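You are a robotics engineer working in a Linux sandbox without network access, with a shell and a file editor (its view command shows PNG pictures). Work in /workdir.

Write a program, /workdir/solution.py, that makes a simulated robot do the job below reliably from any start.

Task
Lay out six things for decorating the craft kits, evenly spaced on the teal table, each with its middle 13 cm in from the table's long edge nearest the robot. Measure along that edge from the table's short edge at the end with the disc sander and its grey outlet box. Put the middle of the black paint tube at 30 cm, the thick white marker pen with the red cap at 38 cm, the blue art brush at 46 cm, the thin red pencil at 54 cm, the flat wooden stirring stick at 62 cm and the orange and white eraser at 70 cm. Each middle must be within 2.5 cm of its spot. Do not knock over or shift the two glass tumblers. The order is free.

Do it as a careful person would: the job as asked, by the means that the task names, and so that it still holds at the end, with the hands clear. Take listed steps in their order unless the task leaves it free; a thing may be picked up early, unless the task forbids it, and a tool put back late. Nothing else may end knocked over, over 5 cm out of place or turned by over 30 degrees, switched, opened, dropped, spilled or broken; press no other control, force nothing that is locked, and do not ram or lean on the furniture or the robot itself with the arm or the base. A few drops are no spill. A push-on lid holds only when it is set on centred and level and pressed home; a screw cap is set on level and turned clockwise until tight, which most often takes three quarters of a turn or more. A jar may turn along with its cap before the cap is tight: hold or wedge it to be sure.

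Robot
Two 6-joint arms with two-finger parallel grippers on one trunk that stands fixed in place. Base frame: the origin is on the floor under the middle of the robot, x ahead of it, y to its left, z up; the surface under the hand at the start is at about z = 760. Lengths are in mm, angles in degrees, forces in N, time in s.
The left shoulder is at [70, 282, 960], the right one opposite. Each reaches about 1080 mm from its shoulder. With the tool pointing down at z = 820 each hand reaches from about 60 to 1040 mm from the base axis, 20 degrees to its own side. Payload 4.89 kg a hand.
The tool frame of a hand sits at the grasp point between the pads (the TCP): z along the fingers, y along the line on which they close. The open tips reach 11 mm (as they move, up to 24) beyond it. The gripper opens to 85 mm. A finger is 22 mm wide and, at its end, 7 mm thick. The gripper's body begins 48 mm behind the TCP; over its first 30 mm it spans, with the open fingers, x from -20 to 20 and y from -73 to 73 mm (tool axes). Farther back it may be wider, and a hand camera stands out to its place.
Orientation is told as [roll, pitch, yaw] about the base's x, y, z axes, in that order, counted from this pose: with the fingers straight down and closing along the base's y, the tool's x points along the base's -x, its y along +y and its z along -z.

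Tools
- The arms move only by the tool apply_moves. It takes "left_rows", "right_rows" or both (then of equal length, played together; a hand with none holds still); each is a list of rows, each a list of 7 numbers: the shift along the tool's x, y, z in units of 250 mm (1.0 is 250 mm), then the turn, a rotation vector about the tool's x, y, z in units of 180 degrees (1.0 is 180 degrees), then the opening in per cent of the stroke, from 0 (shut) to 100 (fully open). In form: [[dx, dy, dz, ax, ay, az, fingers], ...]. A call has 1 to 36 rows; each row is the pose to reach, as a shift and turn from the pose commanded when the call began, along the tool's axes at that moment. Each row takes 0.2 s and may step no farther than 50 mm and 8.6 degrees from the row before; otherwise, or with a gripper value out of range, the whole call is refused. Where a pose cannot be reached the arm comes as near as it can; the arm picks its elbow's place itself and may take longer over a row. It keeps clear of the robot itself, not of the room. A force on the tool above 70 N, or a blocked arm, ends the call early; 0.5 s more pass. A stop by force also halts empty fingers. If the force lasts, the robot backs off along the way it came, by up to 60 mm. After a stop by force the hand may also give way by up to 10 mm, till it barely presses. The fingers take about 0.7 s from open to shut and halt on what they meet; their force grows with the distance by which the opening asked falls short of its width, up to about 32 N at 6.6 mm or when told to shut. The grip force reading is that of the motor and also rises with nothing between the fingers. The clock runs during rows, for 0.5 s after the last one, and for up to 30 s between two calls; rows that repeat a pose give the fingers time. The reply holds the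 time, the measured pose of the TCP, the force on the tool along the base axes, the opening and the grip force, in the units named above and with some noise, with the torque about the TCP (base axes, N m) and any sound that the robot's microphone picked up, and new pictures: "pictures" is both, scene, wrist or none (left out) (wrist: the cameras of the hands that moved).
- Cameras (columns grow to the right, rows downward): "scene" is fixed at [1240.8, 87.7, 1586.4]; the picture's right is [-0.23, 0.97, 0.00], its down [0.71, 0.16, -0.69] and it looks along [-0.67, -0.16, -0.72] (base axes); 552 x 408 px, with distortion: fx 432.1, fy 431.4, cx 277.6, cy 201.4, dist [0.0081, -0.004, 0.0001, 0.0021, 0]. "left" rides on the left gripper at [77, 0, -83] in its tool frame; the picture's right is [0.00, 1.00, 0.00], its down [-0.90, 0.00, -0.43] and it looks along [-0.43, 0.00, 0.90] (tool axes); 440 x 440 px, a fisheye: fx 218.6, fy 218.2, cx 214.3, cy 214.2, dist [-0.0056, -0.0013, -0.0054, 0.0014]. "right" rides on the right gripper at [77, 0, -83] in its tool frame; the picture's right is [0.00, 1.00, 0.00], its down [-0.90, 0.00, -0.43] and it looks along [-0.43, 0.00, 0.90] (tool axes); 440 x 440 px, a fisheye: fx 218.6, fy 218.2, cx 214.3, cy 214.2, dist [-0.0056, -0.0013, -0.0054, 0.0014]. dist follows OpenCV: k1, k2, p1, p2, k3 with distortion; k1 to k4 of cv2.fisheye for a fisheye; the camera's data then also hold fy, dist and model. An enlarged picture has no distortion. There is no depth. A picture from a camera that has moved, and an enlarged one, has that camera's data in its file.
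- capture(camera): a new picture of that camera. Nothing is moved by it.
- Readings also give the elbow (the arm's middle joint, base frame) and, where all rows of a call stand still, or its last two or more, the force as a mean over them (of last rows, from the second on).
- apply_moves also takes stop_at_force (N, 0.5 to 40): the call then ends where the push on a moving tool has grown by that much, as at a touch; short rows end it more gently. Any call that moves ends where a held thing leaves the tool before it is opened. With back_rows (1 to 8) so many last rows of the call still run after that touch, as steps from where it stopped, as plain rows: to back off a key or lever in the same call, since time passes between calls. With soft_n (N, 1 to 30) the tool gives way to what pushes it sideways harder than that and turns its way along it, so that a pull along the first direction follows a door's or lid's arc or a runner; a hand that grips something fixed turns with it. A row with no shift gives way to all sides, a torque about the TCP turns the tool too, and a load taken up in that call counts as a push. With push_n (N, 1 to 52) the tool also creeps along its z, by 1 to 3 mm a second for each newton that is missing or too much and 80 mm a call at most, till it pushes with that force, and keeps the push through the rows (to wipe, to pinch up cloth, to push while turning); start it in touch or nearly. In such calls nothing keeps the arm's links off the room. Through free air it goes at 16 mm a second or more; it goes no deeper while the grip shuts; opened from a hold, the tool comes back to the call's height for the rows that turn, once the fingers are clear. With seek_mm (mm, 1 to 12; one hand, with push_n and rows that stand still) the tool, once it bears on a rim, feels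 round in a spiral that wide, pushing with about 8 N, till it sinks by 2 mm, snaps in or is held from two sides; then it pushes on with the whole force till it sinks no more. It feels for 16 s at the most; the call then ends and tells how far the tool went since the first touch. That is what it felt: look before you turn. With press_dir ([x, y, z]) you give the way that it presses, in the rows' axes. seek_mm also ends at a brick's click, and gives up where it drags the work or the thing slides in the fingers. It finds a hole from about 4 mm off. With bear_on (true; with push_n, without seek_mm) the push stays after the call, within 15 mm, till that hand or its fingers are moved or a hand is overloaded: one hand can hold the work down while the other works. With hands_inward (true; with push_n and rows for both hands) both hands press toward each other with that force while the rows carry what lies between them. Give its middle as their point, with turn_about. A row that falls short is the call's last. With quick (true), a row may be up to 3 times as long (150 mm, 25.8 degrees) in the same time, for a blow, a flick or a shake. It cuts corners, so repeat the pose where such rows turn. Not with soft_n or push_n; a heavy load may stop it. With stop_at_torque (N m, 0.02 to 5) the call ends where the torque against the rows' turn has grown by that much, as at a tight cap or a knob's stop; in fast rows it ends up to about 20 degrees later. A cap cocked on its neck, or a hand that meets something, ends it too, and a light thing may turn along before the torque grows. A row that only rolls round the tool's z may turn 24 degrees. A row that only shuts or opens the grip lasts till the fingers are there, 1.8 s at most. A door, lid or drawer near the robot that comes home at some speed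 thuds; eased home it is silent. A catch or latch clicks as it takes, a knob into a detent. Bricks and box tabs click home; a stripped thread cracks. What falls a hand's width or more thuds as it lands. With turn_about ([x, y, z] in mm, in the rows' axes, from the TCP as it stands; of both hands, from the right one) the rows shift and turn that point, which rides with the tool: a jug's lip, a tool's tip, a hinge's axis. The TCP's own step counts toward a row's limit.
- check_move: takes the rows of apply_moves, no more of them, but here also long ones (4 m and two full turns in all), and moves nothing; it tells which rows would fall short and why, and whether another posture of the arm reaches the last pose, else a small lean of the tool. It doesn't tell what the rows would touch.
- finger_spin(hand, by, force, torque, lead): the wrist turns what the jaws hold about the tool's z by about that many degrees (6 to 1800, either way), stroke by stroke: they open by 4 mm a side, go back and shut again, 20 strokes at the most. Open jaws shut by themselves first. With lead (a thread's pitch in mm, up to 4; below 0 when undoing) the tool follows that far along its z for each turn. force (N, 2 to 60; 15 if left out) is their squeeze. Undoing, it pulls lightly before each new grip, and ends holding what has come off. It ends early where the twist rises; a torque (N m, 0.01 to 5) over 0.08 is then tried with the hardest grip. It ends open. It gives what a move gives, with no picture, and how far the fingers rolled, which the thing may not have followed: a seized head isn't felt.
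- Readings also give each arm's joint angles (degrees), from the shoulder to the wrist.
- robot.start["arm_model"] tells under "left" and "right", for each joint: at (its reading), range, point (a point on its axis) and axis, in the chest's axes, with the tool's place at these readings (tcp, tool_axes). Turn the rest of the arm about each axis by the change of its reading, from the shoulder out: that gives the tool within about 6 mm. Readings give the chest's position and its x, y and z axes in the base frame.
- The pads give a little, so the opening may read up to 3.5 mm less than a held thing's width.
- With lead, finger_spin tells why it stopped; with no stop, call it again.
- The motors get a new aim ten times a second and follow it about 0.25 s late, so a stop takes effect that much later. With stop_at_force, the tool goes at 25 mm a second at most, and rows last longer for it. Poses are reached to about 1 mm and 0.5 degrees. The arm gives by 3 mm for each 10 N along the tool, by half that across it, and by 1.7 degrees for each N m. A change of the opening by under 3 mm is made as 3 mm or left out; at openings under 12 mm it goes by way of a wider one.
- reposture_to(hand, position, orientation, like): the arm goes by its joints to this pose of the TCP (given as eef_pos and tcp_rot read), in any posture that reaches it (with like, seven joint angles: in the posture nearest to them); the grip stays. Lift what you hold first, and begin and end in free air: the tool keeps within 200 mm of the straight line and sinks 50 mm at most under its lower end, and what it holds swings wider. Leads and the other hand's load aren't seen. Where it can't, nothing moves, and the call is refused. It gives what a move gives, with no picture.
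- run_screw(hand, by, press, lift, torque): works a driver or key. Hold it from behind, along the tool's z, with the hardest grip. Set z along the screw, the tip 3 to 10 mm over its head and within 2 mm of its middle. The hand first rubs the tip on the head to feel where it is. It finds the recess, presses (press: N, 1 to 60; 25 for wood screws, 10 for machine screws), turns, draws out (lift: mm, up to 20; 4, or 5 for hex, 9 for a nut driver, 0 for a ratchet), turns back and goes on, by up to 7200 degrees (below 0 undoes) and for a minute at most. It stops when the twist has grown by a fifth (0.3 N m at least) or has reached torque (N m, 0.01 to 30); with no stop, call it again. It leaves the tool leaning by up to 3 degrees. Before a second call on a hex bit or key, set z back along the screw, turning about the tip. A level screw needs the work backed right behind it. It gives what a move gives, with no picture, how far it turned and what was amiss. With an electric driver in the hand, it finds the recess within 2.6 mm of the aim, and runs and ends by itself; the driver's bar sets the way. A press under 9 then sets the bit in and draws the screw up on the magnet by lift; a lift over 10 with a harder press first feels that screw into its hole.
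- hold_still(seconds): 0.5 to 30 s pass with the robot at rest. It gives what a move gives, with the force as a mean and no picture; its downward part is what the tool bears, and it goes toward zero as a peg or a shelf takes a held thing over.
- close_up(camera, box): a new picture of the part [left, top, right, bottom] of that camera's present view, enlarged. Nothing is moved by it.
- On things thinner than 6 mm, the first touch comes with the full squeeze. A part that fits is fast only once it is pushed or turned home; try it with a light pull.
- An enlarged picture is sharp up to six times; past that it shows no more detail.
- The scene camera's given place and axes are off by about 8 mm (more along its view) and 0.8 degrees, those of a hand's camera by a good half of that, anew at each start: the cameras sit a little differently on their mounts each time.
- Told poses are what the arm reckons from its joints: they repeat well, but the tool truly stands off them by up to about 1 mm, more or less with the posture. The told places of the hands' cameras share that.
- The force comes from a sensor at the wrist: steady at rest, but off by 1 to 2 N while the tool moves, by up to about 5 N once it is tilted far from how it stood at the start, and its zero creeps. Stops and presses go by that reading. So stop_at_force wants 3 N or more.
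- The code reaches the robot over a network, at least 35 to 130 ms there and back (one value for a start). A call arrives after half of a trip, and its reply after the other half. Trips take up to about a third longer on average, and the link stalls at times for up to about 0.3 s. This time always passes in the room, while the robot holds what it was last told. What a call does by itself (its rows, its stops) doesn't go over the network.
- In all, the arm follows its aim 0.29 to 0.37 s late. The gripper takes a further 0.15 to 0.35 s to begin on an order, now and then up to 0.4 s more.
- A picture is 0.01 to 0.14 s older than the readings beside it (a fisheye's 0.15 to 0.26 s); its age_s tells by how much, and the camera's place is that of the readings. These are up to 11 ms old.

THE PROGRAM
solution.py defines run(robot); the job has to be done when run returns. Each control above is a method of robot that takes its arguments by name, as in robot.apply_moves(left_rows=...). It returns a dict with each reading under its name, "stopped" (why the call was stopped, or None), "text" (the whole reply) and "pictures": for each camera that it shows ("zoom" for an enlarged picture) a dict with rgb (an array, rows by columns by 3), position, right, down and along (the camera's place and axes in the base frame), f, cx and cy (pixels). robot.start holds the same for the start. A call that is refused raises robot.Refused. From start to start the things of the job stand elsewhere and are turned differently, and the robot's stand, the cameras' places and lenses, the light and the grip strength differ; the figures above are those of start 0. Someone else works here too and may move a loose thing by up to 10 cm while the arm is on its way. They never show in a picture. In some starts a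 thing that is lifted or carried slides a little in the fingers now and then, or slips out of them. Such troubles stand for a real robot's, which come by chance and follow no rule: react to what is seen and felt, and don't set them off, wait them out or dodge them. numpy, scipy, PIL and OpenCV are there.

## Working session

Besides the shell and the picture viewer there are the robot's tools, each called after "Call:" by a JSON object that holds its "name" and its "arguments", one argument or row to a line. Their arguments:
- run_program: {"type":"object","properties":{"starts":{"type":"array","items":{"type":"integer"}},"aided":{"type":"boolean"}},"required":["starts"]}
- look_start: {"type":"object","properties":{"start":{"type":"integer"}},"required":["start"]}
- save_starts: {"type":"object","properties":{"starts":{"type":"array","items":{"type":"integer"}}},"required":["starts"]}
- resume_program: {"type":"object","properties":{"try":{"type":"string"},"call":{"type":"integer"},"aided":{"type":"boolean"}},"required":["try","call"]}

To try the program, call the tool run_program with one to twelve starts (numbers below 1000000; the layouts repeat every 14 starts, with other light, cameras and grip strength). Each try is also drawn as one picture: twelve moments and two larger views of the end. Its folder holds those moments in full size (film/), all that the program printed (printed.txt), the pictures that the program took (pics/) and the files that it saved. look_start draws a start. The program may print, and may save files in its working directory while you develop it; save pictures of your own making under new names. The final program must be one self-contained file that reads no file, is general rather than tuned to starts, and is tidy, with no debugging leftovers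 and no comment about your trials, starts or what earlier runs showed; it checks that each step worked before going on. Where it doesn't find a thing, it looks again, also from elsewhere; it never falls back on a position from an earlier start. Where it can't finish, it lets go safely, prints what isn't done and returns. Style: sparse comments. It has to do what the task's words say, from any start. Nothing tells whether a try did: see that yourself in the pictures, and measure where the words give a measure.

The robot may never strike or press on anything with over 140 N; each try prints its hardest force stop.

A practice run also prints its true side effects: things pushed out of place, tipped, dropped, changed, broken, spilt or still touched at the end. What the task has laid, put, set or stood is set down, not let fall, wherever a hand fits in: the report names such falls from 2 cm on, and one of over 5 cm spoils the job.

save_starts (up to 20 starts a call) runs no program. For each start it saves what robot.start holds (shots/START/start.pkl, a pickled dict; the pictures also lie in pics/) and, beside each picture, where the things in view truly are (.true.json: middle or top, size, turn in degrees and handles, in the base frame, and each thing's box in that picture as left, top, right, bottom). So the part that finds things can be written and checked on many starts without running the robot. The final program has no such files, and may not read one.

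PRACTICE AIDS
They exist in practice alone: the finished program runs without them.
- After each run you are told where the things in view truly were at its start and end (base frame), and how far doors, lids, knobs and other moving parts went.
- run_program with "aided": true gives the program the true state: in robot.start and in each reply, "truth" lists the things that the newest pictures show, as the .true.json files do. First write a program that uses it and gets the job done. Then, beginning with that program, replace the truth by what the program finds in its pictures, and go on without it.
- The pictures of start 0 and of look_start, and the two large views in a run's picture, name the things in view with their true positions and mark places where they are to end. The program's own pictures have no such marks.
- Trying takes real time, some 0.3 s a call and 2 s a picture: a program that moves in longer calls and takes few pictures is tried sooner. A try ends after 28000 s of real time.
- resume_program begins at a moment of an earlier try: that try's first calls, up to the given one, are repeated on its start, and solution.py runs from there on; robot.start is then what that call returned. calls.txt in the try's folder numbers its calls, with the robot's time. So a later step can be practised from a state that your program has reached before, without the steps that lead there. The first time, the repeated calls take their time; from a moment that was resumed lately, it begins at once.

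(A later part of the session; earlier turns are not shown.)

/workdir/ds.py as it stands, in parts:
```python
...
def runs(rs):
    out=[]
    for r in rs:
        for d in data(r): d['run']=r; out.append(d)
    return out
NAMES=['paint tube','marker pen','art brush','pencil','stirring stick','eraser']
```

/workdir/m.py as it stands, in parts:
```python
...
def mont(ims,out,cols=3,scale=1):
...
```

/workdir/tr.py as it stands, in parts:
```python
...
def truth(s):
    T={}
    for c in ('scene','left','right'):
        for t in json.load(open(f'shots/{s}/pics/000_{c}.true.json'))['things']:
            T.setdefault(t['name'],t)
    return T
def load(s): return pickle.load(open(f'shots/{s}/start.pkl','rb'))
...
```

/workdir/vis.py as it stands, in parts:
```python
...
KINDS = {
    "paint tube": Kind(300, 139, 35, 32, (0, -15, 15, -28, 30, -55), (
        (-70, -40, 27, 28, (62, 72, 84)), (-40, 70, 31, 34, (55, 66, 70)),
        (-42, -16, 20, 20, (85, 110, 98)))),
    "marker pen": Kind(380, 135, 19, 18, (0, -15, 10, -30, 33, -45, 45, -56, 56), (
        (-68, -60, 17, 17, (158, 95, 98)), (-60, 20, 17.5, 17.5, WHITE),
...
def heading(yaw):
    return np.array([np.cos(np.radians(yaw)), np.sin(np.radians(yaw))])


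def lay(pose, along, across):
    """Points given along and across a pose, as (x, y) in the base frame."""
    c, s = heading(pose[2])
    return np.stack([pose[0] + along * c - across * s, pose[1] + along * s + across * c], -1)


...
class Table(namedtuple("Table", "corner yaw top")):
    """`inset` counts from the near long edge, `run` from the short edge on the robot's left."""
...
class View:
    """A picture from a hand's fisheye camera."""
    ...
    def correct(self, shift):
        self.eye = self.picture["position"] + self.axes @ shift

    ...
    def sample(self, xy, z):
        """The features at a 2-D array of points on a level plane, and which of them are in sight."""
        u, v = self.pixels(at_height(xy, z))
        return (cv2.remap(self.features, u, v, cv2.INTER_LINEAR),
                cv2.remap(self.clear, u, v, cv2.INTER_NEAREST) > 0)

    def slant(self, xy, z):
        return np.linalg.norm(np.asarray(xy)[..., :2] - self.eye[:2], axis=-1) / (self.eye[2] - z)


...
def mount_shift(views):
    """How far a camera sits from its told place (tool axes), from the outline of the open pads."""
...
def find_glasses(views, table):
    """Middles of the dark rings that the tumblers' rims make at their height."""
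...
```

```bash
cd /workdir && cat aided1.py; cat ds.py; cat t7.py; cat tr.py; cat dv.py; cat m.py
```

```text
import numpy as np, pickle, time, cv2
from scipy.spatial.transform import Rotation as Rot
R0=np.diag([-1.,1,-1])
def rot(rpy): return Rot.from_euler('xyz',rpy,degrees=True).as_matrix()@R0
DATA=[]; TR={}
def note(r,tag):
    for t in r.get('truth',[]):
        n=t['name']
        if 'kit' in n or 'cord' in n or 'bag' in n or 'yaw' not in t: continue
        if n in TR and n!=HELD[0] and np.linalg.norm(np.array(t['centre'])-TR[n]['centre'])>2.5:
            print('   MOVED',n,TR[n]['centre'],TR[n]['yaw'],'->',t['centre'],t['yaw'],t['tilt'],'at',tag,r.get('clock'))
        TR[n]=t
HELD=[None]
def tip(g): return np.interp(g,[0,17,29,42,59,85],[23.8,24.1,23.6,22.1,18.9,10.8])
class Arm:
    def __init__(s,robot,side):
        s.r=robot; s.side=side; s.upd(robot.start); s.g=85; s.base=np.array([60,420 if side=='left' else -420])
    def upd(s,d):
        s.d=d; s.p=np.array(d[s.side+'_eef_pos']); s.R=rot(d[s.side+'_tcp_rot']); s.gap=d[s.side+'_finger_gap']
    def go(s,p,yaw=None,g=None,step=45,tag='',hold=0,**kw):
        R=s.R if yaw is None else rot([0,0,yaw])
        p=np.array(p,float); reach=np.hypot(np.sqrt(815**2-(p[2]+242-960)**2)+100,133)-3; dd=np.linalg.norm(p[:2]-s.base)
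        if dd>reach: p[:2]=s.base+(p[:2]-s.base)*reach/dd
        if g is not None: s.g=g
        d=s.R.T@(np.array(p)-s.p); w=Rot.from_matrix(s.R.T@R).as_rotvec(degrees=True)
        n=int(max(1,np.ceil(np.linalg.norm(d)/step),np.ceil(np.linalg.norm(w)/8)))
        rows=[[*(d*k/n/250),*(w*k/n/180),s.g/.85] for k in range(1,n+1)]
        rows+=[rows[-1]]*hold
        r=s.r.apply_moves(**{s.side+'_rows':rows},**kw); s.upd(r); note(r,tag)
        if tag or r['stopped'] or np.linalg.norm(s.p-p)>3: print(s.side,tag,np.round(p,1),yaw,g,'->',r[s.side+'_eef_pos'],r[s.side+'_finger_gap'],r[s.side+'_gripper_force'],r[s.side+'_contact_force'],(r['stopped'] or '')[:150],r['clock'], [ (k,r[k]) for k in r if 'sound' in k or 'short' in k or 'hear' in k])
        return r
    def look(s,tag):
        r=s.r.capture(camera=s.side); note(r,tag); p=dict(r['pictures'][s.side])
        p['png']=cv2.imencode('.png',p.pop('rgb'))[1]
        DATA.append(dict(tag=tag,side=s.side,pic=p,truth=dict(TR),seen=[t['name'] for t in r['truth']],tcp=s.p,R=s.R,gap=s.gap))
TH={'paint tube':(300,37),'marker pen':(380,20),'art brush':(460,9),'pencil':(540,8),'stirring stick':(620,18),'eraser':(700,22)}
def run(robot):
    try: main(robot)
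    finally: pickle.dump(DATA,open('data.pkl','wb'))
def main(robot):
    L=Arm(robot,'left'); R=Arm(robot,'right'); note(robot.start,'start')
    c=TR['craft table']['centre']; C=np.array([c[0]-676,c[1]+1100]); Z=760
    P=lambda u,v,h:np.array([C[0]+u,C[1]-v,Z+h])
    park={L:[400,600,1080],R:[380,-560,1120]}
    for a in (L,R): a.go([a.p[0],a.p[1],1060],0)
    R.go(park[R],0)
    L.go(P(200,280,250),0,g=0,hold=4); L.look('shut'); L.go(L.p,0,g=85,hold=4)
    for u,v in ((200,200),(430,260),(430,520),(200,500)):
        L.go(P(u,v,240),0); L.look('survey')
    L.go(park[L],0)
    R.go(P(200,620,250),0,g=0,hold=4); R.look('shut'); R.go(R.p,0,g=85,hold=4)
    for u,v in ((400,740),(200,760),(170,1000)):
        R.go(P(u,v,260),0); R.look('survey')
    cur=R
    for n in ('paint tube','marker pen','art brush','pencil','stirring stick','eraser'):
      for attempt in range(4):
        v,w=TH[n]; goal=P(130,v,0); t=TR[n]; p=np.array(t['centre'])
        a=min((L,R),key=lambda a:max(np.linalg.norm(p[:2]-a.base),np.linalg.norm(goal[:2]-a.base)))
        if a is not cur: cur.go([*cur.p[:2],1060],0); cur.go(park[cur],0); cur=a
        for k in range(3):
            t=TR[n]; p=np.array(t['centre']); yaw=(t['yaw']+90)%180-90; ax=np.array([np.cos(np.radians(yaw)),np.sin(np.radians(yaw))])
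            a.go([*p[:2],Z+200],yaw,g=85); 
            if k==0: a.look('high '+n)
            a.go([*p[:2],Z+115],yaw); a.look('hover '+n)
            if np.linalg.norm(p-TR[n]['centre'])<2: break
        off=0; gl=np.array(TR['rinsing glass']['centre'][:2])
        def cl(o):
            d=gl-(p[:2]+o*ax); return np.hypot(max(abs(d@ax)-20,0),max(abs(d@[-ax[1],ax[0]])-66,0))-40
        off=max((0,15,-15,30,-30,45,-45),key=lambda o:min(cl(o),20)-abs(o)*.01); q=p[:2]+off*ax
        g=w+(10 if w<30 else 16)
        a.go([*q,Z+tip(g)+45],yaw,g=g,hold=2); a.look('low '+n)
        a.go([*q,Z+tip(g)-4],yaw,step=5,stop_at_force=4,tag='touch '+n)
        if a.p[2]-tip(g)-Z>2.5:
            a.go([*q,Z+200],yaw); a.look('missed'); continue
        HELD[0]=n
        a.go([*q,a.p[2]+(-.6 if 'stick' in n else 1+tip(w)-tip(g))],yaw,g=0 if w<30 else 18,hold=4,tag='grip'); zg=a.p[2]
        r=a.go([*q,zg+35],yaw,step=12,tag='lift'); a.look('held '+n); print('    held',TR[n]['centre'],TR[n]['yaw'],TR[n]['tilt'])
        e=goal[:2]+[off,0]
        way=[e]
        s=np.linspace(0,1,30)[:,None]*(e-q)+q
        if np.linalg.norm(s-gl,axis=1).min()<125 and 'tube' not in n: way=[[q[0],gl[1]-130],[gl[0]-100,gl[1]-130],e]
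        for x in way:
            if not r['stopped']: r=a.go([*x,zg+35],0,step=30,tag='carry')
        a.look('carried '+n); print('    carried',TR[n]['centre'],TR[n]['yaw'],TR[n]['tilt'])
        if not r['stopped']:
            a.go([*e,zg-4],0,step=4,stop_at_force=4,tag='set')
        a.go(a.p,None,g=a.gap+12 if a.gap>1 else 12,hold=3,tag='open'); HELD[0]=None
        a.go([*a.p[:2],Z+115],None,step=25); a.go(a.p,None,g=85,hold=3); a.look('after '+n)
        a.go([*a.p[:2],Z+200],0)
        err=np.array(TR[n]['centre'][:2])-goal[:2]; print('   RESULT',n,err,TR[n]['yaw'],TR[n]['tilt'],'off',off)
        if np.linalg.norm(err)<12: break
    R.go([*R.p[:2],1060],0); L.go([*L.p[:2],1060],0); R.go(park[R],0)
    for v in (340,500): L.go(P(170,v,190),0); L.look('final')
    L.go(park[L],0)
    R.go(P(170,660,190),0); R.look('final')
from per import *; from dv import data; import tr, json
R0=np.diag([-1.,1,-1])
def shots(ss):
    out=[]
    for s in ss:
        d=tr.load(s); T=tr.truth(s)
        for c in ('left','right'):
            out.append(dict(tag='start',run=f's{s}',side=c,pic=d['pictures'][c],truth=T,tcp=np.array(d[c+'_eef_pos']),R=R0,gap=85.2))
    return out
def runs(rs):
    out=[]
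    for r in rs:
        for d in data(r): d['run']=r; out.append(d)
    return out
NAMES=['paint tube','marker pen','art brush','pencil','stirring stick','eraser']
# per-view statistics: true score vs. impostors
from vis import *; import sys,time,pickle
from ds import runs,shots,NAMES
def job(D):
    out=[]
    V=[View(d['pic'],d['tcp'],d['R'],d['gap']) for d in D]
    for side in ('left','right'):
        W=[v for v,d in zip(V,D) if d['side']==side and d['gap']>84]
        sh=mount_shift(W[:5])
        for v,d in zip(V,D):
            if d['side']==side: v.correct(sh)
    for v,d in zip(V,D):
        T=d['truth']; c=T['craft table']['centre']; tb=Table(np.array([c[0]-676,c[1]+1100]),0,760)
        P={n:np.array([*T[n]['centre'][:2],T[n]['yaw']]) for n in NAMES if n in T}
        M=search(v,tb,NAMES)
        for m in M:
            e=m.pose[:2]-P[m.name][:2]; on=[n for n in P if same_place(m.name,m.pose,n,P[n])]
            kind='true' if m.name in on and heading(m.pose[2])@heading(P[m.name][2])>0 and np.hypot(*e)<20 else 'flip' if m.name in on else on[0] if on else 'bg'
            out.append((d['run'],d['tag'],id(v),m,kind,np.array(tb.measure(m.pose)),e@heading(P[m.name][2]),e@heading(P[m.name][2]+90)))
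    return out
def report(O):
    for n in NAMES:
        print(n)
        for k in ['true','flip','bg']+NAMES:
            S=[o for o in O if o[3].name==n and o[4]==k and o[3].seen>.85 and o[3].slant<1.05]
            if not S: continue
            sc=np.array([o[3].score for o in S]); w=S[sc.argmax()]
            print('   %-15s n=%3d'%(k,len(S)),np.percentile(sc,[0,5,50,95,100]).round(2), (w[0],w[1],w[5].round()) if k=='bg' else ('along',np.percentile([o[6] for o in S],[0,50,100]).round(1),'across',np.percentile([o[7] for o in S],[0,50,100]).round(1)) if k in('true','flip') else '')
if __name__=='__main__':
    from multiprocessing import Pool
    cv2.setNumThreads(1); t=time.time()
    J=[[d for d in runs([r]) if d['gap']>84 and d['tag'].split()[0] in('survey','hover','final')] for r in sys.argv[1:]]+[shots([s]) for s in range(20)]
    O=sum(Pool(2).map(job,J,1),[]); print(time.time()-t,sum(map(len,J))); pickle.dump(O,open('v/O.pkl','wb')); report(O)
import json,pickle,numpy as np
def truth(s):
    T={}
    for c in ('scene','left','right'):
        for t in json.load(open(f'shots/{s}/pics/000_{c}.true.json'))['things']:
            T.setdefault(t['name'],t)
    return T
def load(s): return pickle.load(open(f'shots/{s}/start.pkl','rb'))
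if __name__=='__main__':
  for s in range(20):
    T=truth(s); d=load(s)
    print(s,'L',d['left_eef_pos'],d['left_tcp_rot'],'R',d['right_eef_pos'],d['right_tcp_rot'],'cam',d['pictures']['scene']['position'],d['pictures']['scene']['f'])
    print('   ',' | '.join(f"{n.split()[-1]} {[int(v) for v in T[n]['centre']]} {int(T[n]['yaw'])}" for n in ['craft table','paint tube','marker pen','art brush','pencil','stirring stick','eraser','tumbler','rinsing glass','disc sander plug'] if n in T))
import pickle,cv2,sys,numpy as np
def data(run):
    D=pickle.load(open(f'runs/{run}/data.pkl','rb'))
    for d in D: d['pic']['rgb']=cv2.imdecode(d['pic'].pop('png'),1)
    return D
if __name__=='__main__':
    from m import mont
    D=data(sys.argv[1]); sel=[d for d in D if any(k in d['tag'] for k in sys.argv[2:])][:12]
    ims=[]
    for d in sel:
        im=d['pic']['rgb'].copy(); cv2.putText(im,d['tag'],(5,430),0,.6,(255,255,0),1); ims.append(im)
    mont(ims,'v/a.png',4)
import sys,numpy as np,cv2
from PIL import Image
def mont(ims,out,cols=3,scale=1):
    ims=[np.array(Image.open(i).convert('RGB')) if isinstance(i,str) else i for i in ims]
    if scale!=1: ims=[cv2.resize(i,None,fx=scale,fy=scale,interpolation=cv2.INTER_CUBIC) for i in ims]
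    h=max(i.shape[0] for i in ims); w=max(i.shape[1] for i in ims)
    M=np.zeros((h*((len(ims)+cols-1)//cols),w*cols,3),np.uint8)
    for k,i in enumerate(ims):
        if i.ndim==2: i=np.dstack([i]*3)
        M[k//cols*h:k//cols*h+i.shape[0],k%cols*w:k%cols*w+i.shape[1]]=i
    Image.fromarray(M).save(out)
if __name__=='__main__': mont(sys.argv[3:],sys.argv[1],int(sys.argv[2]))
```

View /workdir/start0/pics/000_scene.png

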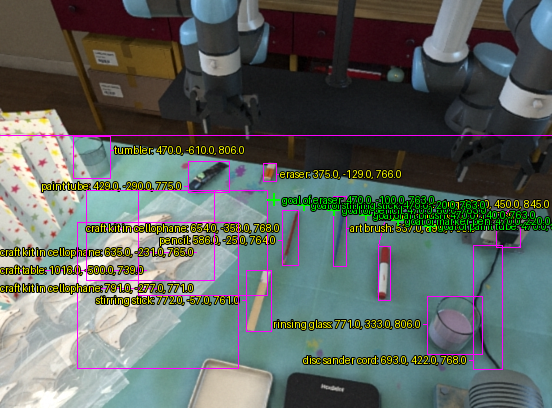

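```bash
cd /workdir && python3 dv.py 005_start4 survey hover && python3 - <<'E'
import tr,numpy as np
from ds import NAMES
for s in range(14):
    T=tr.truth(s); c=T['craft table']['centre']; C=np.array([c[0]-676,c[1]+1100])
    f=lambda n:(int(T[n]['centre'][0]-C[0]),int(C[1]-T[n]['centre'][1]))
    d=tr.load(s)
    print(s,C,' '.join(f"{n.split()[-1][:5]}{f(n)}" for n in NAMES[1:]+['rinsing glass','tumbler'] if n in T), d['left_eef_pos'],d['right_eef_pos'])
T=tr.truth(4)
for n,t in T.items(): print(n,{k:v for k,v in t.items() if k in('centre','size','yaw','top')})
E
cat solution.py
```

```text
0 [340. 600.] pen(305, 398) brush(197, 511) penci(246, 625) stick(432, 657) erase(35, 729) glass(431, 267) tumbl(130, 1210) [628.5, 328.1, 1070.6] [530.6, -180.6, 1017.5]
1 [390. 600.] pen(295, 310) brush(359, 460) penci(372, 522) stick(363, 601) erase(27, 816) glass(506, 85) tumbl(45, 1163) [638.3, 294.7, 1019.5] [694.3, -219.6, 991.7]
2 [390. 550.] pen(396, 403) brush(323, 445) penci(165, 590) stick(356, 620) erase(81, 761) glass(496, 86) tumbl(115, 1160) [559.2, 280.1, 972.4] [640.2, -295.6, 1048.3]
3 [340. 600.] pen(266, 415) brush(356, 488) penci(464, 579) stick(412, 641) erase(30, 816) glass(280, 263) tumbl(97, 1157) [592.6, 274.2, 1041.8] [530.5, -182.2, 1040.0]
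4 [440. 600.] pen(377, 417) brush(249, 501) penci(253, 608) stick(436, 643) erase(38, 791) glass(340, 329) tumbl(55, 1153) [654.0, 256.6, 1015.3] [626.4, -244.2, 1004.1]
5 [340. 600.] pen(350, 333) brush(401, 402) penci(322, 596) stick(391, 673) erase(28, 777) glass(499, 323) tumbl(65, 1203) [645.1, 350.5, 1013.7] [545.9, -128.9, 990.9]
6 [390. 600.] pen(361, 454) brush(285, 495) penci(411, 532) stick(451, 588) erase(67, 695) glass(507, 361) tumbl(83, 1229) [495.9, 260.9, 1068.2] [546.1, -127.0, 1022.2]
7 [440. 550.] pen(358, 429) brush(423, 460) penci(433, 500) stick(401, 644) erase(61, 675) glass(433, 276) tumbl(45, 1024) [515.4, 219.4, 1020.0] [634.5, -250.9, 1062.2]
8 [440. 550.] pen(340, 347) brush(197, 496) penci(270, 634) stick(347, 671) erase(45, 749) glass(387, 265) tumbl(85, 1123) [694.9, 327.2, 1039.4] [579.8, -206.4, 975.7]
9 [340. 550.] pen(336, 340) brush(336, 462) penci(264, 609) stick(292, 653) erase(32, 707) glass(477, 287) tumbl(98, 1174) [715.9, 255.2, 992.1] [559.7, -269.4, 1046.0]
10 [390. 550.] pen(181, 430) brush(254, 463) penci(388, 551) stick(415, 585) erase(36, 778) glass(312, 310) tumbl(113, 1183) [632.2, 255.3, 999.6] [638.7, -270.1, 1077.1]
11 [390. 650.] pen(171, 434) brush(281, 465) penci(444, 499) stick(378, 601) erase(60, 767) glass(381, 71) tumbl(109, 1151) [619.0, 419.2, 1042.2] [574.1, -156.9, 970.0]
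12 [390. 600.] pen(307, 255) brush(379, 408) penci(343, 514) stick(357, 621) erase(79, 764) glass(453, 57) tumbl(59, 1117) [559.2, 366.2, 995.1] [689.2, -256.0, 1006.5]
13 [340. 600.] pen(455, 396) brush(437, 429) penci(403, 565) stick(350, 609) erase(72, 761) glass(346, 91) tumbl(72, 1035) [519.2, 211.4, 1041.7] [647.9, -240.3, 1077.4]
paint tube {'centre': [529.0, -290.0, 775.0], 'size': [139.0, 37.0, 32.0], 'yaw': 160.0}
craft table {'centre': [1116.0, -500.0, 739.0], 'size': [2200.0, 1348.0, 42.0], 'yaw': 90.0}
marker pen {'centre': [817.0, 183.0, 769.0], 'size': [135.0, 20.0, 18.0], 'yaw': -180.0}
art brush {'centre': [689.0, 99.0, 765.0], 'size': [225.0, 9.0, 10.0], 'yaw': 180.0}
pencil {'centre': [693.0, -8.0, 764.0], 'size': [172.0, 8.0, 8.0], 'yaw': 180.0}
stirring stick {'centre': [876.0, -43.0, 761.0], 'size': [150.0, 18.0, 2.0], 'yaw': 180.0}
eraser {'centre': [478.0, -191.0, 766.0], 'size': [62.0, 22.0, 12.0], 'yaw': -180.0}
tumbler {'centre': [495.0, -553.0, 806.0], 'size': [80.0, 78.0, 92.0], 'yaw': -79.0}
rinsing glass {'centre': [780.0, 271.0, 806.0], 'size': [80.0, 78.0, 92.0], 'yaw': 23.0}
disc sander plug {'centre': [632.0, 450.0, 845.0], 'size': [36.0, 40.0, 43.0], 'yaw': 90.0}
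craft kit in cellophane {'centre': [735.0, -231.0, 765.0], 'size': [168.0, 290.0, 10.0], 'yaw': 66.0}
disc sander cord {'centre': [793.0, 422.0, 768.0]}
paper gift bag {'centre': [661.0, -664.0, 874.0]}
import numpy as np, pickle, time, cv2
from scipy.spatial.transform import Rotation as Rot
R0=np.diag([-1.,1,-1])
def rot(rpy): return Rot.from_euler('xyz',rpy,degrees=True).as_matrix()@R0
DATA=[]; TR={}
def note(r,tag):
    for t in r.get('truth',[]):
        n=t['name']
        if 'kit' in n or 'cord' in n or 'bag' in n or 'yaw' not in t: continue
        if n in TR and n!=HELD[0] and np.linalg.norm(np.array(t['centre'])-TR[n]['centre'])>2.5:
            print('   MOVED',n,TR[n]['centre'],TR[n]['yaw'],'->',t['centre'],t['yaw'],t['tilt'],'at',tag,r.get('clock'))
        TR[n]=t
HELD=[None]
def tip(g): return np.interp(g,[0,17,29,42,59,85],[23.8,24.1,23.6,22.1,18.9,10.8])
class Arm:
    def __init__(s,robot,side):
        s.r=robot; s.side=side; s.upd(robot.start); s.g=85; s.base=np.array([60,420 if side=='left' else -420])
    def upd(s,d):
        s.d=d; s.p=np.array(d[s.side+'_eef_pos']); s.R=rot(d[s.side+'_tcp_rot']); s.gap=d[s.side+'_finger_gap']
    def go(s,p,yaw=None,g=None,step=45,tag='',hold=0,**kw):
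        R=s.R if yaw is None else rot([0,PITCH[0],yaw])
        p=np.array(p,float); reach=np.hypot(np.sqrt(815**2-(p[2]+242-960)**2)+100,133)-3; dd=np.linalg.norm(p[:2]-s.base)
        if 0: p[:2]=s.base+(p[:2]-s.base)*reach/dd
        if g is not None: s.g=g
        d=s.R.T@(np.array(p)-s.p); w=Rot.from_matrix(s.R.T@R).as_rotvec(degrees=True)
        n=int(max(1,np.ceil(np.linalg.norm(d)/step),np.ceil(np.linalg.norm(w)/8)))
        rows=[[*(d*k/n/250),*(w*k/n/180),s.g/.85] for k in range(1,n+1)]
        rows+=[rows[-1]]*hold
        r=s.r.apply_moves(**{s.side+'_rows':rows},**kw); s.upd(r); note(r,tag)
        if tag: print(s.side,tag,np.round(p,1),yaw,g,'->',r[s.side+'_eef_pos'],r[s.side+'_finger_gap'],r[s.side+'_gripper_force'],r[s.side+'_contact_force'],(r['stopped'] or '')[:150],r['clock'], [ (k,r[k]) for k in r if 'sound' in k or 'short' in k or 'hear' in k])
        return r
    def look(s,tag):
        r=s.r.capture(camera=s.side); note(r,tag); p=dict(r['pictures'][s.side])
        p['png']=cv2.imencode('.png',p.pop('rgb'))[1]
        DATA.append(dict(tag=tag,side=s.side,pic=p,truth=dict(TR),seen=[t['name'] for t in r['truth']],tcp=s.p,R=s.R,gap=s.gap))
TH={'paint tube':(300,37),'marker pen':(380,20),'art brush':(460,9),'pencil':(540,8),'stirring stick':(620,18),'eraser':(700,22)}
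def run(robot):
    try: main(robot)
    finally: pickle.dump(DATA,open('data.pkl','wb'))

def main(robot):
    L=Arm(robot,'left'); a=Arm(robot,'right'); note(robot.start,'start'); Z=760
    L.go([400,600,1080],0); n='stirring stick'; HELD[0]=n
    PITCH[0]=-20
    a.go([*TR[n]['centre'][:2],Z+90],0,g=28)
    for pitch in (-20,-25,-30,-36):
      for press,g,off in ((0,12,0),(1,12,40),(0,0,-40),(1,0,0),(2,0,0),(-.5,0,0)):
        PITCH[0]=pitch; sn,cs=np.sin(np.radians(-pitch)),np.cos(np.radians(pitch))
        q=np.array(TR[n]['centre'][:2])+[off-24*sn+11*cs,0]
        a.go([*q,Z+36],0,g=28,hold=2)
        a.go([*q,Z+18],0,step=4,stop_at_force=4); z=a.p[2]
        if press: r=a.go([*a.p[:2],z-press],0)
        r=robot.apply_moves(right_rows=[[0,0,0,0,0,0,g/.85]]*4); a.upd(r); a.g=g
        s=f"TEST pitch {pitch} press {press} g {g} off {off} touch {z} shut z {a.p[2]} gap {a.gap} gf {r['right_gripper_force']} f {r['right_contact_force'][2]}"
        r=a.go([*q,Z+42],0,step=8); 
        if not r['stopped']: r=a.go([q[0]-60,q[1],Z+42],0)
        if not r['stopped']: r=a.go([*q,Z+42],0)
        print(s,'| up',a.gap,TR[n]['centre'],TR[n]['tilt'],bool(r['stopped']))
        if a.gap>15: a.go([*q,Z+18],0,step=4,stop_at_force=4)
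        a.go(a.p,0,g=28,hold=3)
PITCH=[0]
```

View /workdir/v/a.png

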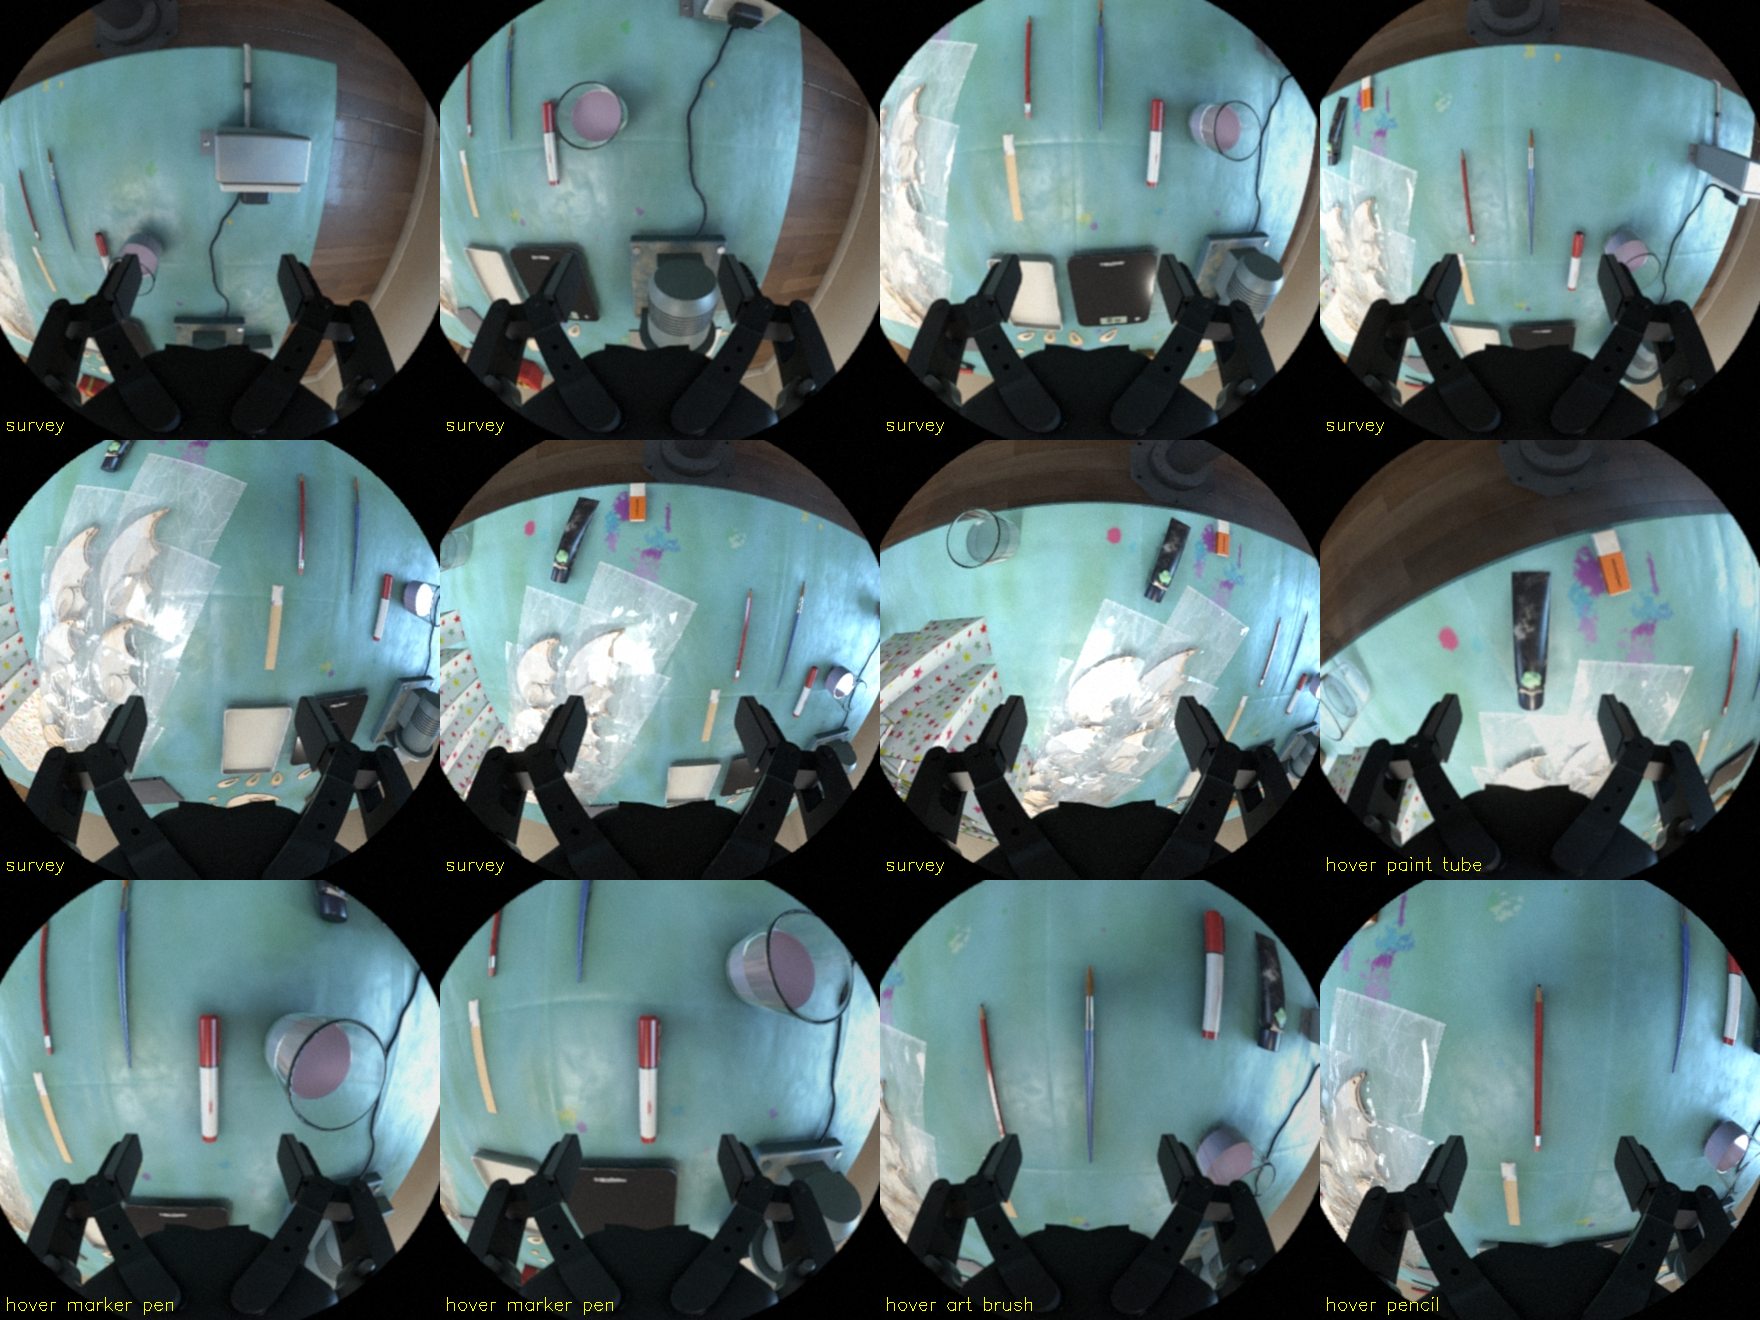

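```bash
cd /workdir && python3 - <<'E'
import tr,pickle,numpy as np
d=tr.load(0); print(d.keys()); print(d['arm_model']['left']); print(d['arm_model']['right'])
from vis import *
O=pickle.load(open('v/O.pkl','rb'))
from collections import defaultdict
G=defaultdict(list)
for o in O: G[(o[0],o[1],o[2],o[3].name)].append(o)
for n in KINDS:
    mg=[]
    for k,S in G.items():
        if k[3]!=n: continue
        t=[o for o in S if o[4]=='true' and o[3].seen>.85 and o[3].slant<1.05]
        if not t: continue
        t=max(t,key=lambda o:o[3].score); f=[o for o in S if o[4]!='true' and o[3].seen>.7]
        if f:
            f=max(f,key=lambda o:o[3].score); mg.append((round(t[3].score-f[3].score,2),round(t[3].score,2),f[4],k[0],k[1],round(t[3].slant,2)))
    print(n,len(mg),[tuple(map(str,m)) for m in sorted(mg)[:4]])
E
python3 - <<'E'
import sys; sys.path.insert(0,'/workdir')
import os; os.chdir('/workdir')
from vis import *; from ds import runs; from m import mont
ims=[]
for d in runs(['005_start7']):
    if d['tag'].startswith('low') or d['tag'].startswith('held'):
        v=View(d['pic'],d['tcp'],d['R'],d['gap']); im=v.rgb.copy(); c,_=cv2.findContours(v.clear,0,1); cv2.drawContours(im,c,-1,(255,255,0),1); ims.append(im)
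mont(ims[:12],'v/a.png',4)
E
```

```text
dict_keys(['stopped', 'text', 'clock', 'left_eef_pos', 'left_tcp_rot', 'left_contact_force', 'left_wrist_torque', 'left_finger_gap', 'left_gripper_force', 'left_joint angles', 'left_elbow', 'right_eef_pos', 'right_tcp_rot', 'right_contact_force', 'right_wrist_torque', 'right_finger_gap', 'right_gripper_force', 'right_joint angles', 'right_elbow', 'chest position', 'chest axes', 'pictures', 'arm_model'])
{'at': [-4.26, 10.0, 0.0, 89.68, 99.69, 89.98, -4.26], 'range': [[-170.0, 170.0], [-95.0, 112.0], [0.0, 0.0], [2.0, 164.0], [-66.0, 273.0], [-170.0, 170.0], [-175.0, 175.0]], 'point': [[60.0, 420.0, 0.0], [70.3, 282.4, 0.0], [70.3, 282.4, 0.0], [134.1, 418.5, 418.5], [519.5, 447.2, 352.6], [528.9, 320.6, 352.6], [628.7, 328.0, 252.7]], 'axis': [[0.0, 0.0, -1.0], [-0.0744, 0.9972, 0.0], [0.0, 0.0, 0.0], [-0.0744, 0.9972, 0.0], [0.0744, -0.9972, 0.0], [0.9972, 0.0744, 0.0002], [-0.0002, 0.0003, 1.0]], 'slides': [False, False, False, False, False, False, False], 'tcp': [628.7, 327.9, 110.6], 'tool_axes': [[-1.0, -0.0001, -0.0002], [-0.0001, 1.0, -0.0003], [0.0002, -0.0003, -1.0]]}
{'at': [12.25, 5.23, 0.0, 103.15, 108.37, 89.99, 12.24], 'range': [[-170.0, 170.0], [-95.0, 112.0], [0.0, 0.0], [2.0, 164.0], [-66.0, 273.0], [-170.0, 170.0], [-175.0, 175.0]], 'point': [[60.0, -420.0, 0.0], [30.7, -285.1, 0.0], [30.7, -285.1, 0.0], [96.4, -404.9, 423.2], [459.9, -326.0, 299.6], [433.0, -201.9, 299.6], [530.7, -180.7, 199.6]], 'axis': [[0.0, 0.0, 1.0], [-0.2121, 0.9772, 0.0], [0.0, 0.0, 0.0], [-0.2121, 0.9772, 0.0], [0.2121, -0.9772, 0.0], [-0.9772, -0.2121, 0.0002], [-0.0003, 0.0, -1.0]], 'slides': [False, False, False, False, False, False, False], 'tcp': [530.6, -180.7, 57.6], 'tool_axes': [[-1.0, 0.0, 0.0003], [0.0, 1.0, 0.0], [-0.0003,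 0.0, -1.0]]}
paint tube 33 [('0.07', '0.65', 'flip', '005_start0', 'final', '0.77'), ('0.08', '0.66', 'flip', '005_start7', 'final', '0.76'), ('0.08', '0.68', 'flip', '005_start4', 'final', '0.72'), ('0.12', '0.67', 'flip', '005_start7', 'hover paint tube', '0.43')]
marker pen 33 [('0.08', '0.8', 'bg', 's8', 'start', '0.58'), ('0.08', '0.84', 'bg', '005_start4', 'survey', '0.52'), ('0.08', '0.87', 'bg', '005_start0', 'hover art brush', '0.7'), ('0.09', '0.79', 'bg', '005_start0', 'survey', '0.86')]
art brush 20 [('0.15', '0.7', 'bg', '005_start0', 'survey', '0.99'), ('0.16', '0.74', 'flip', 's17', 'start', '0.93'), ('0.16', '0.78', 'flip', '005_start0', 'hover marker pen', '0.6'), ('0.16', '0.86', 'flip', '005_start0', 'final', '0.21')]
pencil 40 [('-0.1', '0.64', 'flip', '005_start7', 'hover art brush', '0.67'), ('-0.01', '0.64', 'flip', 's19', 'start', '0.82'), ('-0.01', '0.64', 'flip', 's4', 'start', '0.88'), ('-0.01', '0.71', 'flip', 's13', 'start', '0.82')]
stirring stick 33 [('0.03', '0.94', 'flip', '005_start7', 'hover art brush', '0.99'), ('0.04', '0.91', 'flip', 's16', 'start', '0.87'), ('0.04', '0.94', 'flip', 's2', 'start', '0.76'), ('0.04', '0.95', 'flip', 's17', 'start', '0.63')]
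eraser 40 [('0.02', '0.69', 'flip', '005_start7', 'hover paint tube', '0.98'), ('0.02', '0.74', 'flip', '005_start0', 'hover paint tube', '0.71'), ('0.02', '0.76', 'flip', '005_start4', 'survey', '0.27'), ('0.02', '0.81', 'flip', 's18', 'start', '0.11')]
```

View /workdir/v/a.png

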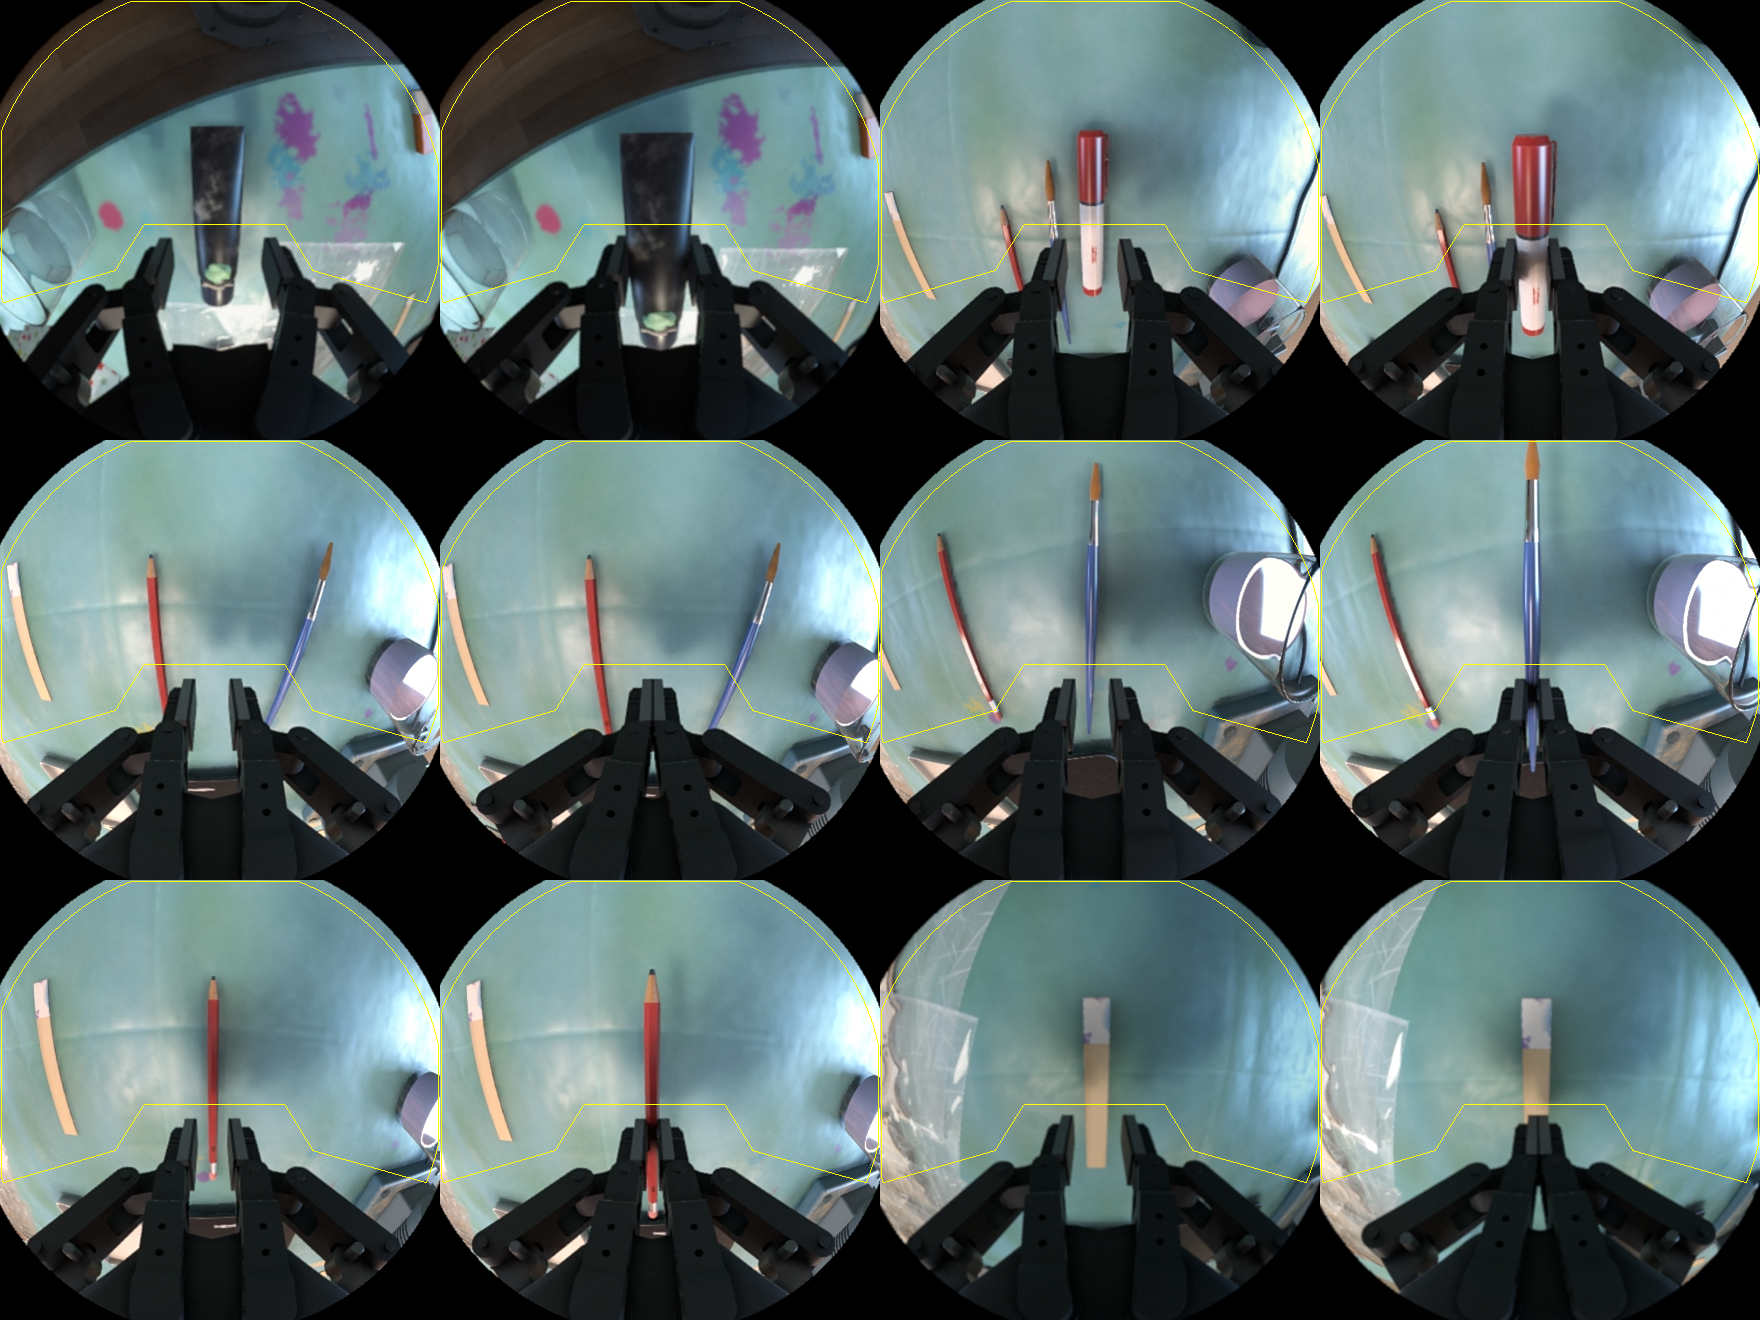

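```bash
cd /workdir && cat > t8.py <<'E'
from vis import *; from ds import runs,shots; import time
rows=[]
for r in ['005_start0','005_start4','005_start7']:
    D=[d for d in runs([r]) if d['gap']>84]
    V=[View(d['pic'],d['tcp'],d['R'],d['gap']) for d in D]
    for side in ('left','right'):
        sh=mount_shift([v for v,d in zip(V,D) if d['side']==side][:5])
        for v,d in zip(V,D):
            if d['side']==side: v.correct(sh)
    for v,d in zip(V,D):
        T=d['truth']; c=T['craft table']['centre']; tb=Table(np.array([c[0]-676,c[1]+1100]),0,760)
        t=time.time(); G=find_glasses([v],tb); t=time.time()-t
        P=[np.array(T[n]['centre'][:2]) for n in ('rinsing glass','tumbler')]
        s=''
        for p in P:
            sl=v.slant(p,852)
            if sl<1.8:
                g=[(np.linalg.norm(xy-p),sc) for xy,sc in G if np.linalg.norm(xy-p)<20]
                seen=v.sample(lay((*p,0),*(40*heading(np.arange(0,360,15)[None]))),852)[1].mean()
                s+=' true slant %.2f seen %.2f '%(sl,seen)+('err %.0f sc %.2f'%g[0] if g else 'MISS')
        f=max([sc for xy,sc in G if min(np.linalg.norm(xy-p) for p in P)>=20])
        if s or f>.13: print(r[-1],d['tag'][:14].ljust(14),'false %.2f'%f,s)
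print(t)
E
python3 t8.py
```

```text
0 survey         false 0.10  true slant 1.39 seen 0.67 err 5 sc 0.19
0 survey         false 0.10  true slant 0.35 seen 1.00 err 3 sc 0.34
0 survey         false 0.12  true slant 1.17 seen 1.00 err 4 sc 0.29
0 survey         false 0.13  true slant 1.72 seen 0.00 MISS
0 survey         false 0.14 
0 survey         false 0.12  true slant 0.86 seen 1.00 err 3 sc 0.36
0 high marker pe false 0.10  true slant 1.29 seen 0.00 MISS
0 high art brush false 0.14 
0 hover eraser   false 0.13 
0 final          false 0.14 
4 survey         false 0.09  true slant 1.10 seen 0.00 MISS
4 survey         false 0.14  true slant 0.31 seen 1.00 err 2 sc 0.32
4 survey         false 0.14  true slant 0.78 seen 1.00 err 7 sc 0.35
4 survey         false 0.12  true slant 1.17 seen 0.21 err 11 sc 0.14
4 survey         false 0.10  true slant 1.68 seen 0.38 MISS
4 survey         false 0.14  true slant 1.60 seen 0.00 MISS
4 survey         false 0.09  true slant 0.62 seen 1.00 err 3 sc 0.27
4 high paint tub false 0.11  true slant 1.53 seen 1.00 err 3 sc 0.16
4 high marker pe false 0.13  true slant 0.50 seen 1.00 err 5 sc 0.38
4 hover marker p false 0.14  true slant 0.85 seen 0.88 err 5 sc 0.34
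4 high marker pe false 0.14  true slant 0.55 seen 1.00 err 3 sc 0.39
4 hover marker p false 0.11  true slant 0.96 seen 0.62 err 5 sc 0.25
4 high art brush false 0.15  true slant 1.24 seen 0.50 err 7 sc 0.21
4 high pencil    false 0.11  true slant 1.77 seen 0.88 MISS
4 high stirring  false 0.12  true slant 1.73 seen 0.25 MISS
4 high stirring  false 0.13  true slant 1.72 seen 0.25 MISS
4 high stirring  false 0.13  true slant 1.72 seen 0.25 MISS
4 high stirring  false 0.13  true slant 1.72 seen 0.25 MISS
4 final          false 0.10  true slant 1.35 seen 0.71 err 5 sc 0.32
4 final          false 0.12  true slant 1.63 seen 0.00 MISS
7 survey         false 0.12  true slant 1.39 seen 0.58 err 4 sc 0.19
7 survey         false 0.09  true slant 0.36 seen 1.00 err 2 sc 0.37
7 survey         false 0.12  true slant 1.11 seen 1.00 err 7 sc 0.28
7 survey         false 0.12  true slant 1.65 seen 0.00 MISS
7 survey         false 0.09  true slant 1.57 seen 0.00 MISS
7 survey         false 0.13  true slant 1.08 seen 0.62 err 1 sc 0.27
7 survey         false 0.10  true slant 0.21 seen 1.00 err 4 sc 0.26
7 high paint tub false 0.07  true slant 0.84 seen 1.00 err 1 sc 0.31
7 hover paint tu false 0.11  true slant 1.48 seen 0.83 err 2 sc 0.25
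7 high marker pe false 0.12  true slant 1.14 seen 0.54 err 5 sc 0.18
7 high art brush false 0.10  true slant 1.07 seen 1.00 err 5 sc 0.30
7 hover art brus false 0.16 
7 high art brush false 0.10  true slant 0.66 seen 1.00 err 4 sc 0.36
7 hover art brus false 0.17  true slant 1.22 seen 1.00 err 4 sc 0.27
7 high pencil    false 0.11  true slant 1.24 seen 1.00 err 7 sc 0.30
7 hover eraser   false 0.15 
7 final          false 0.15 
0.07801222801208496
```

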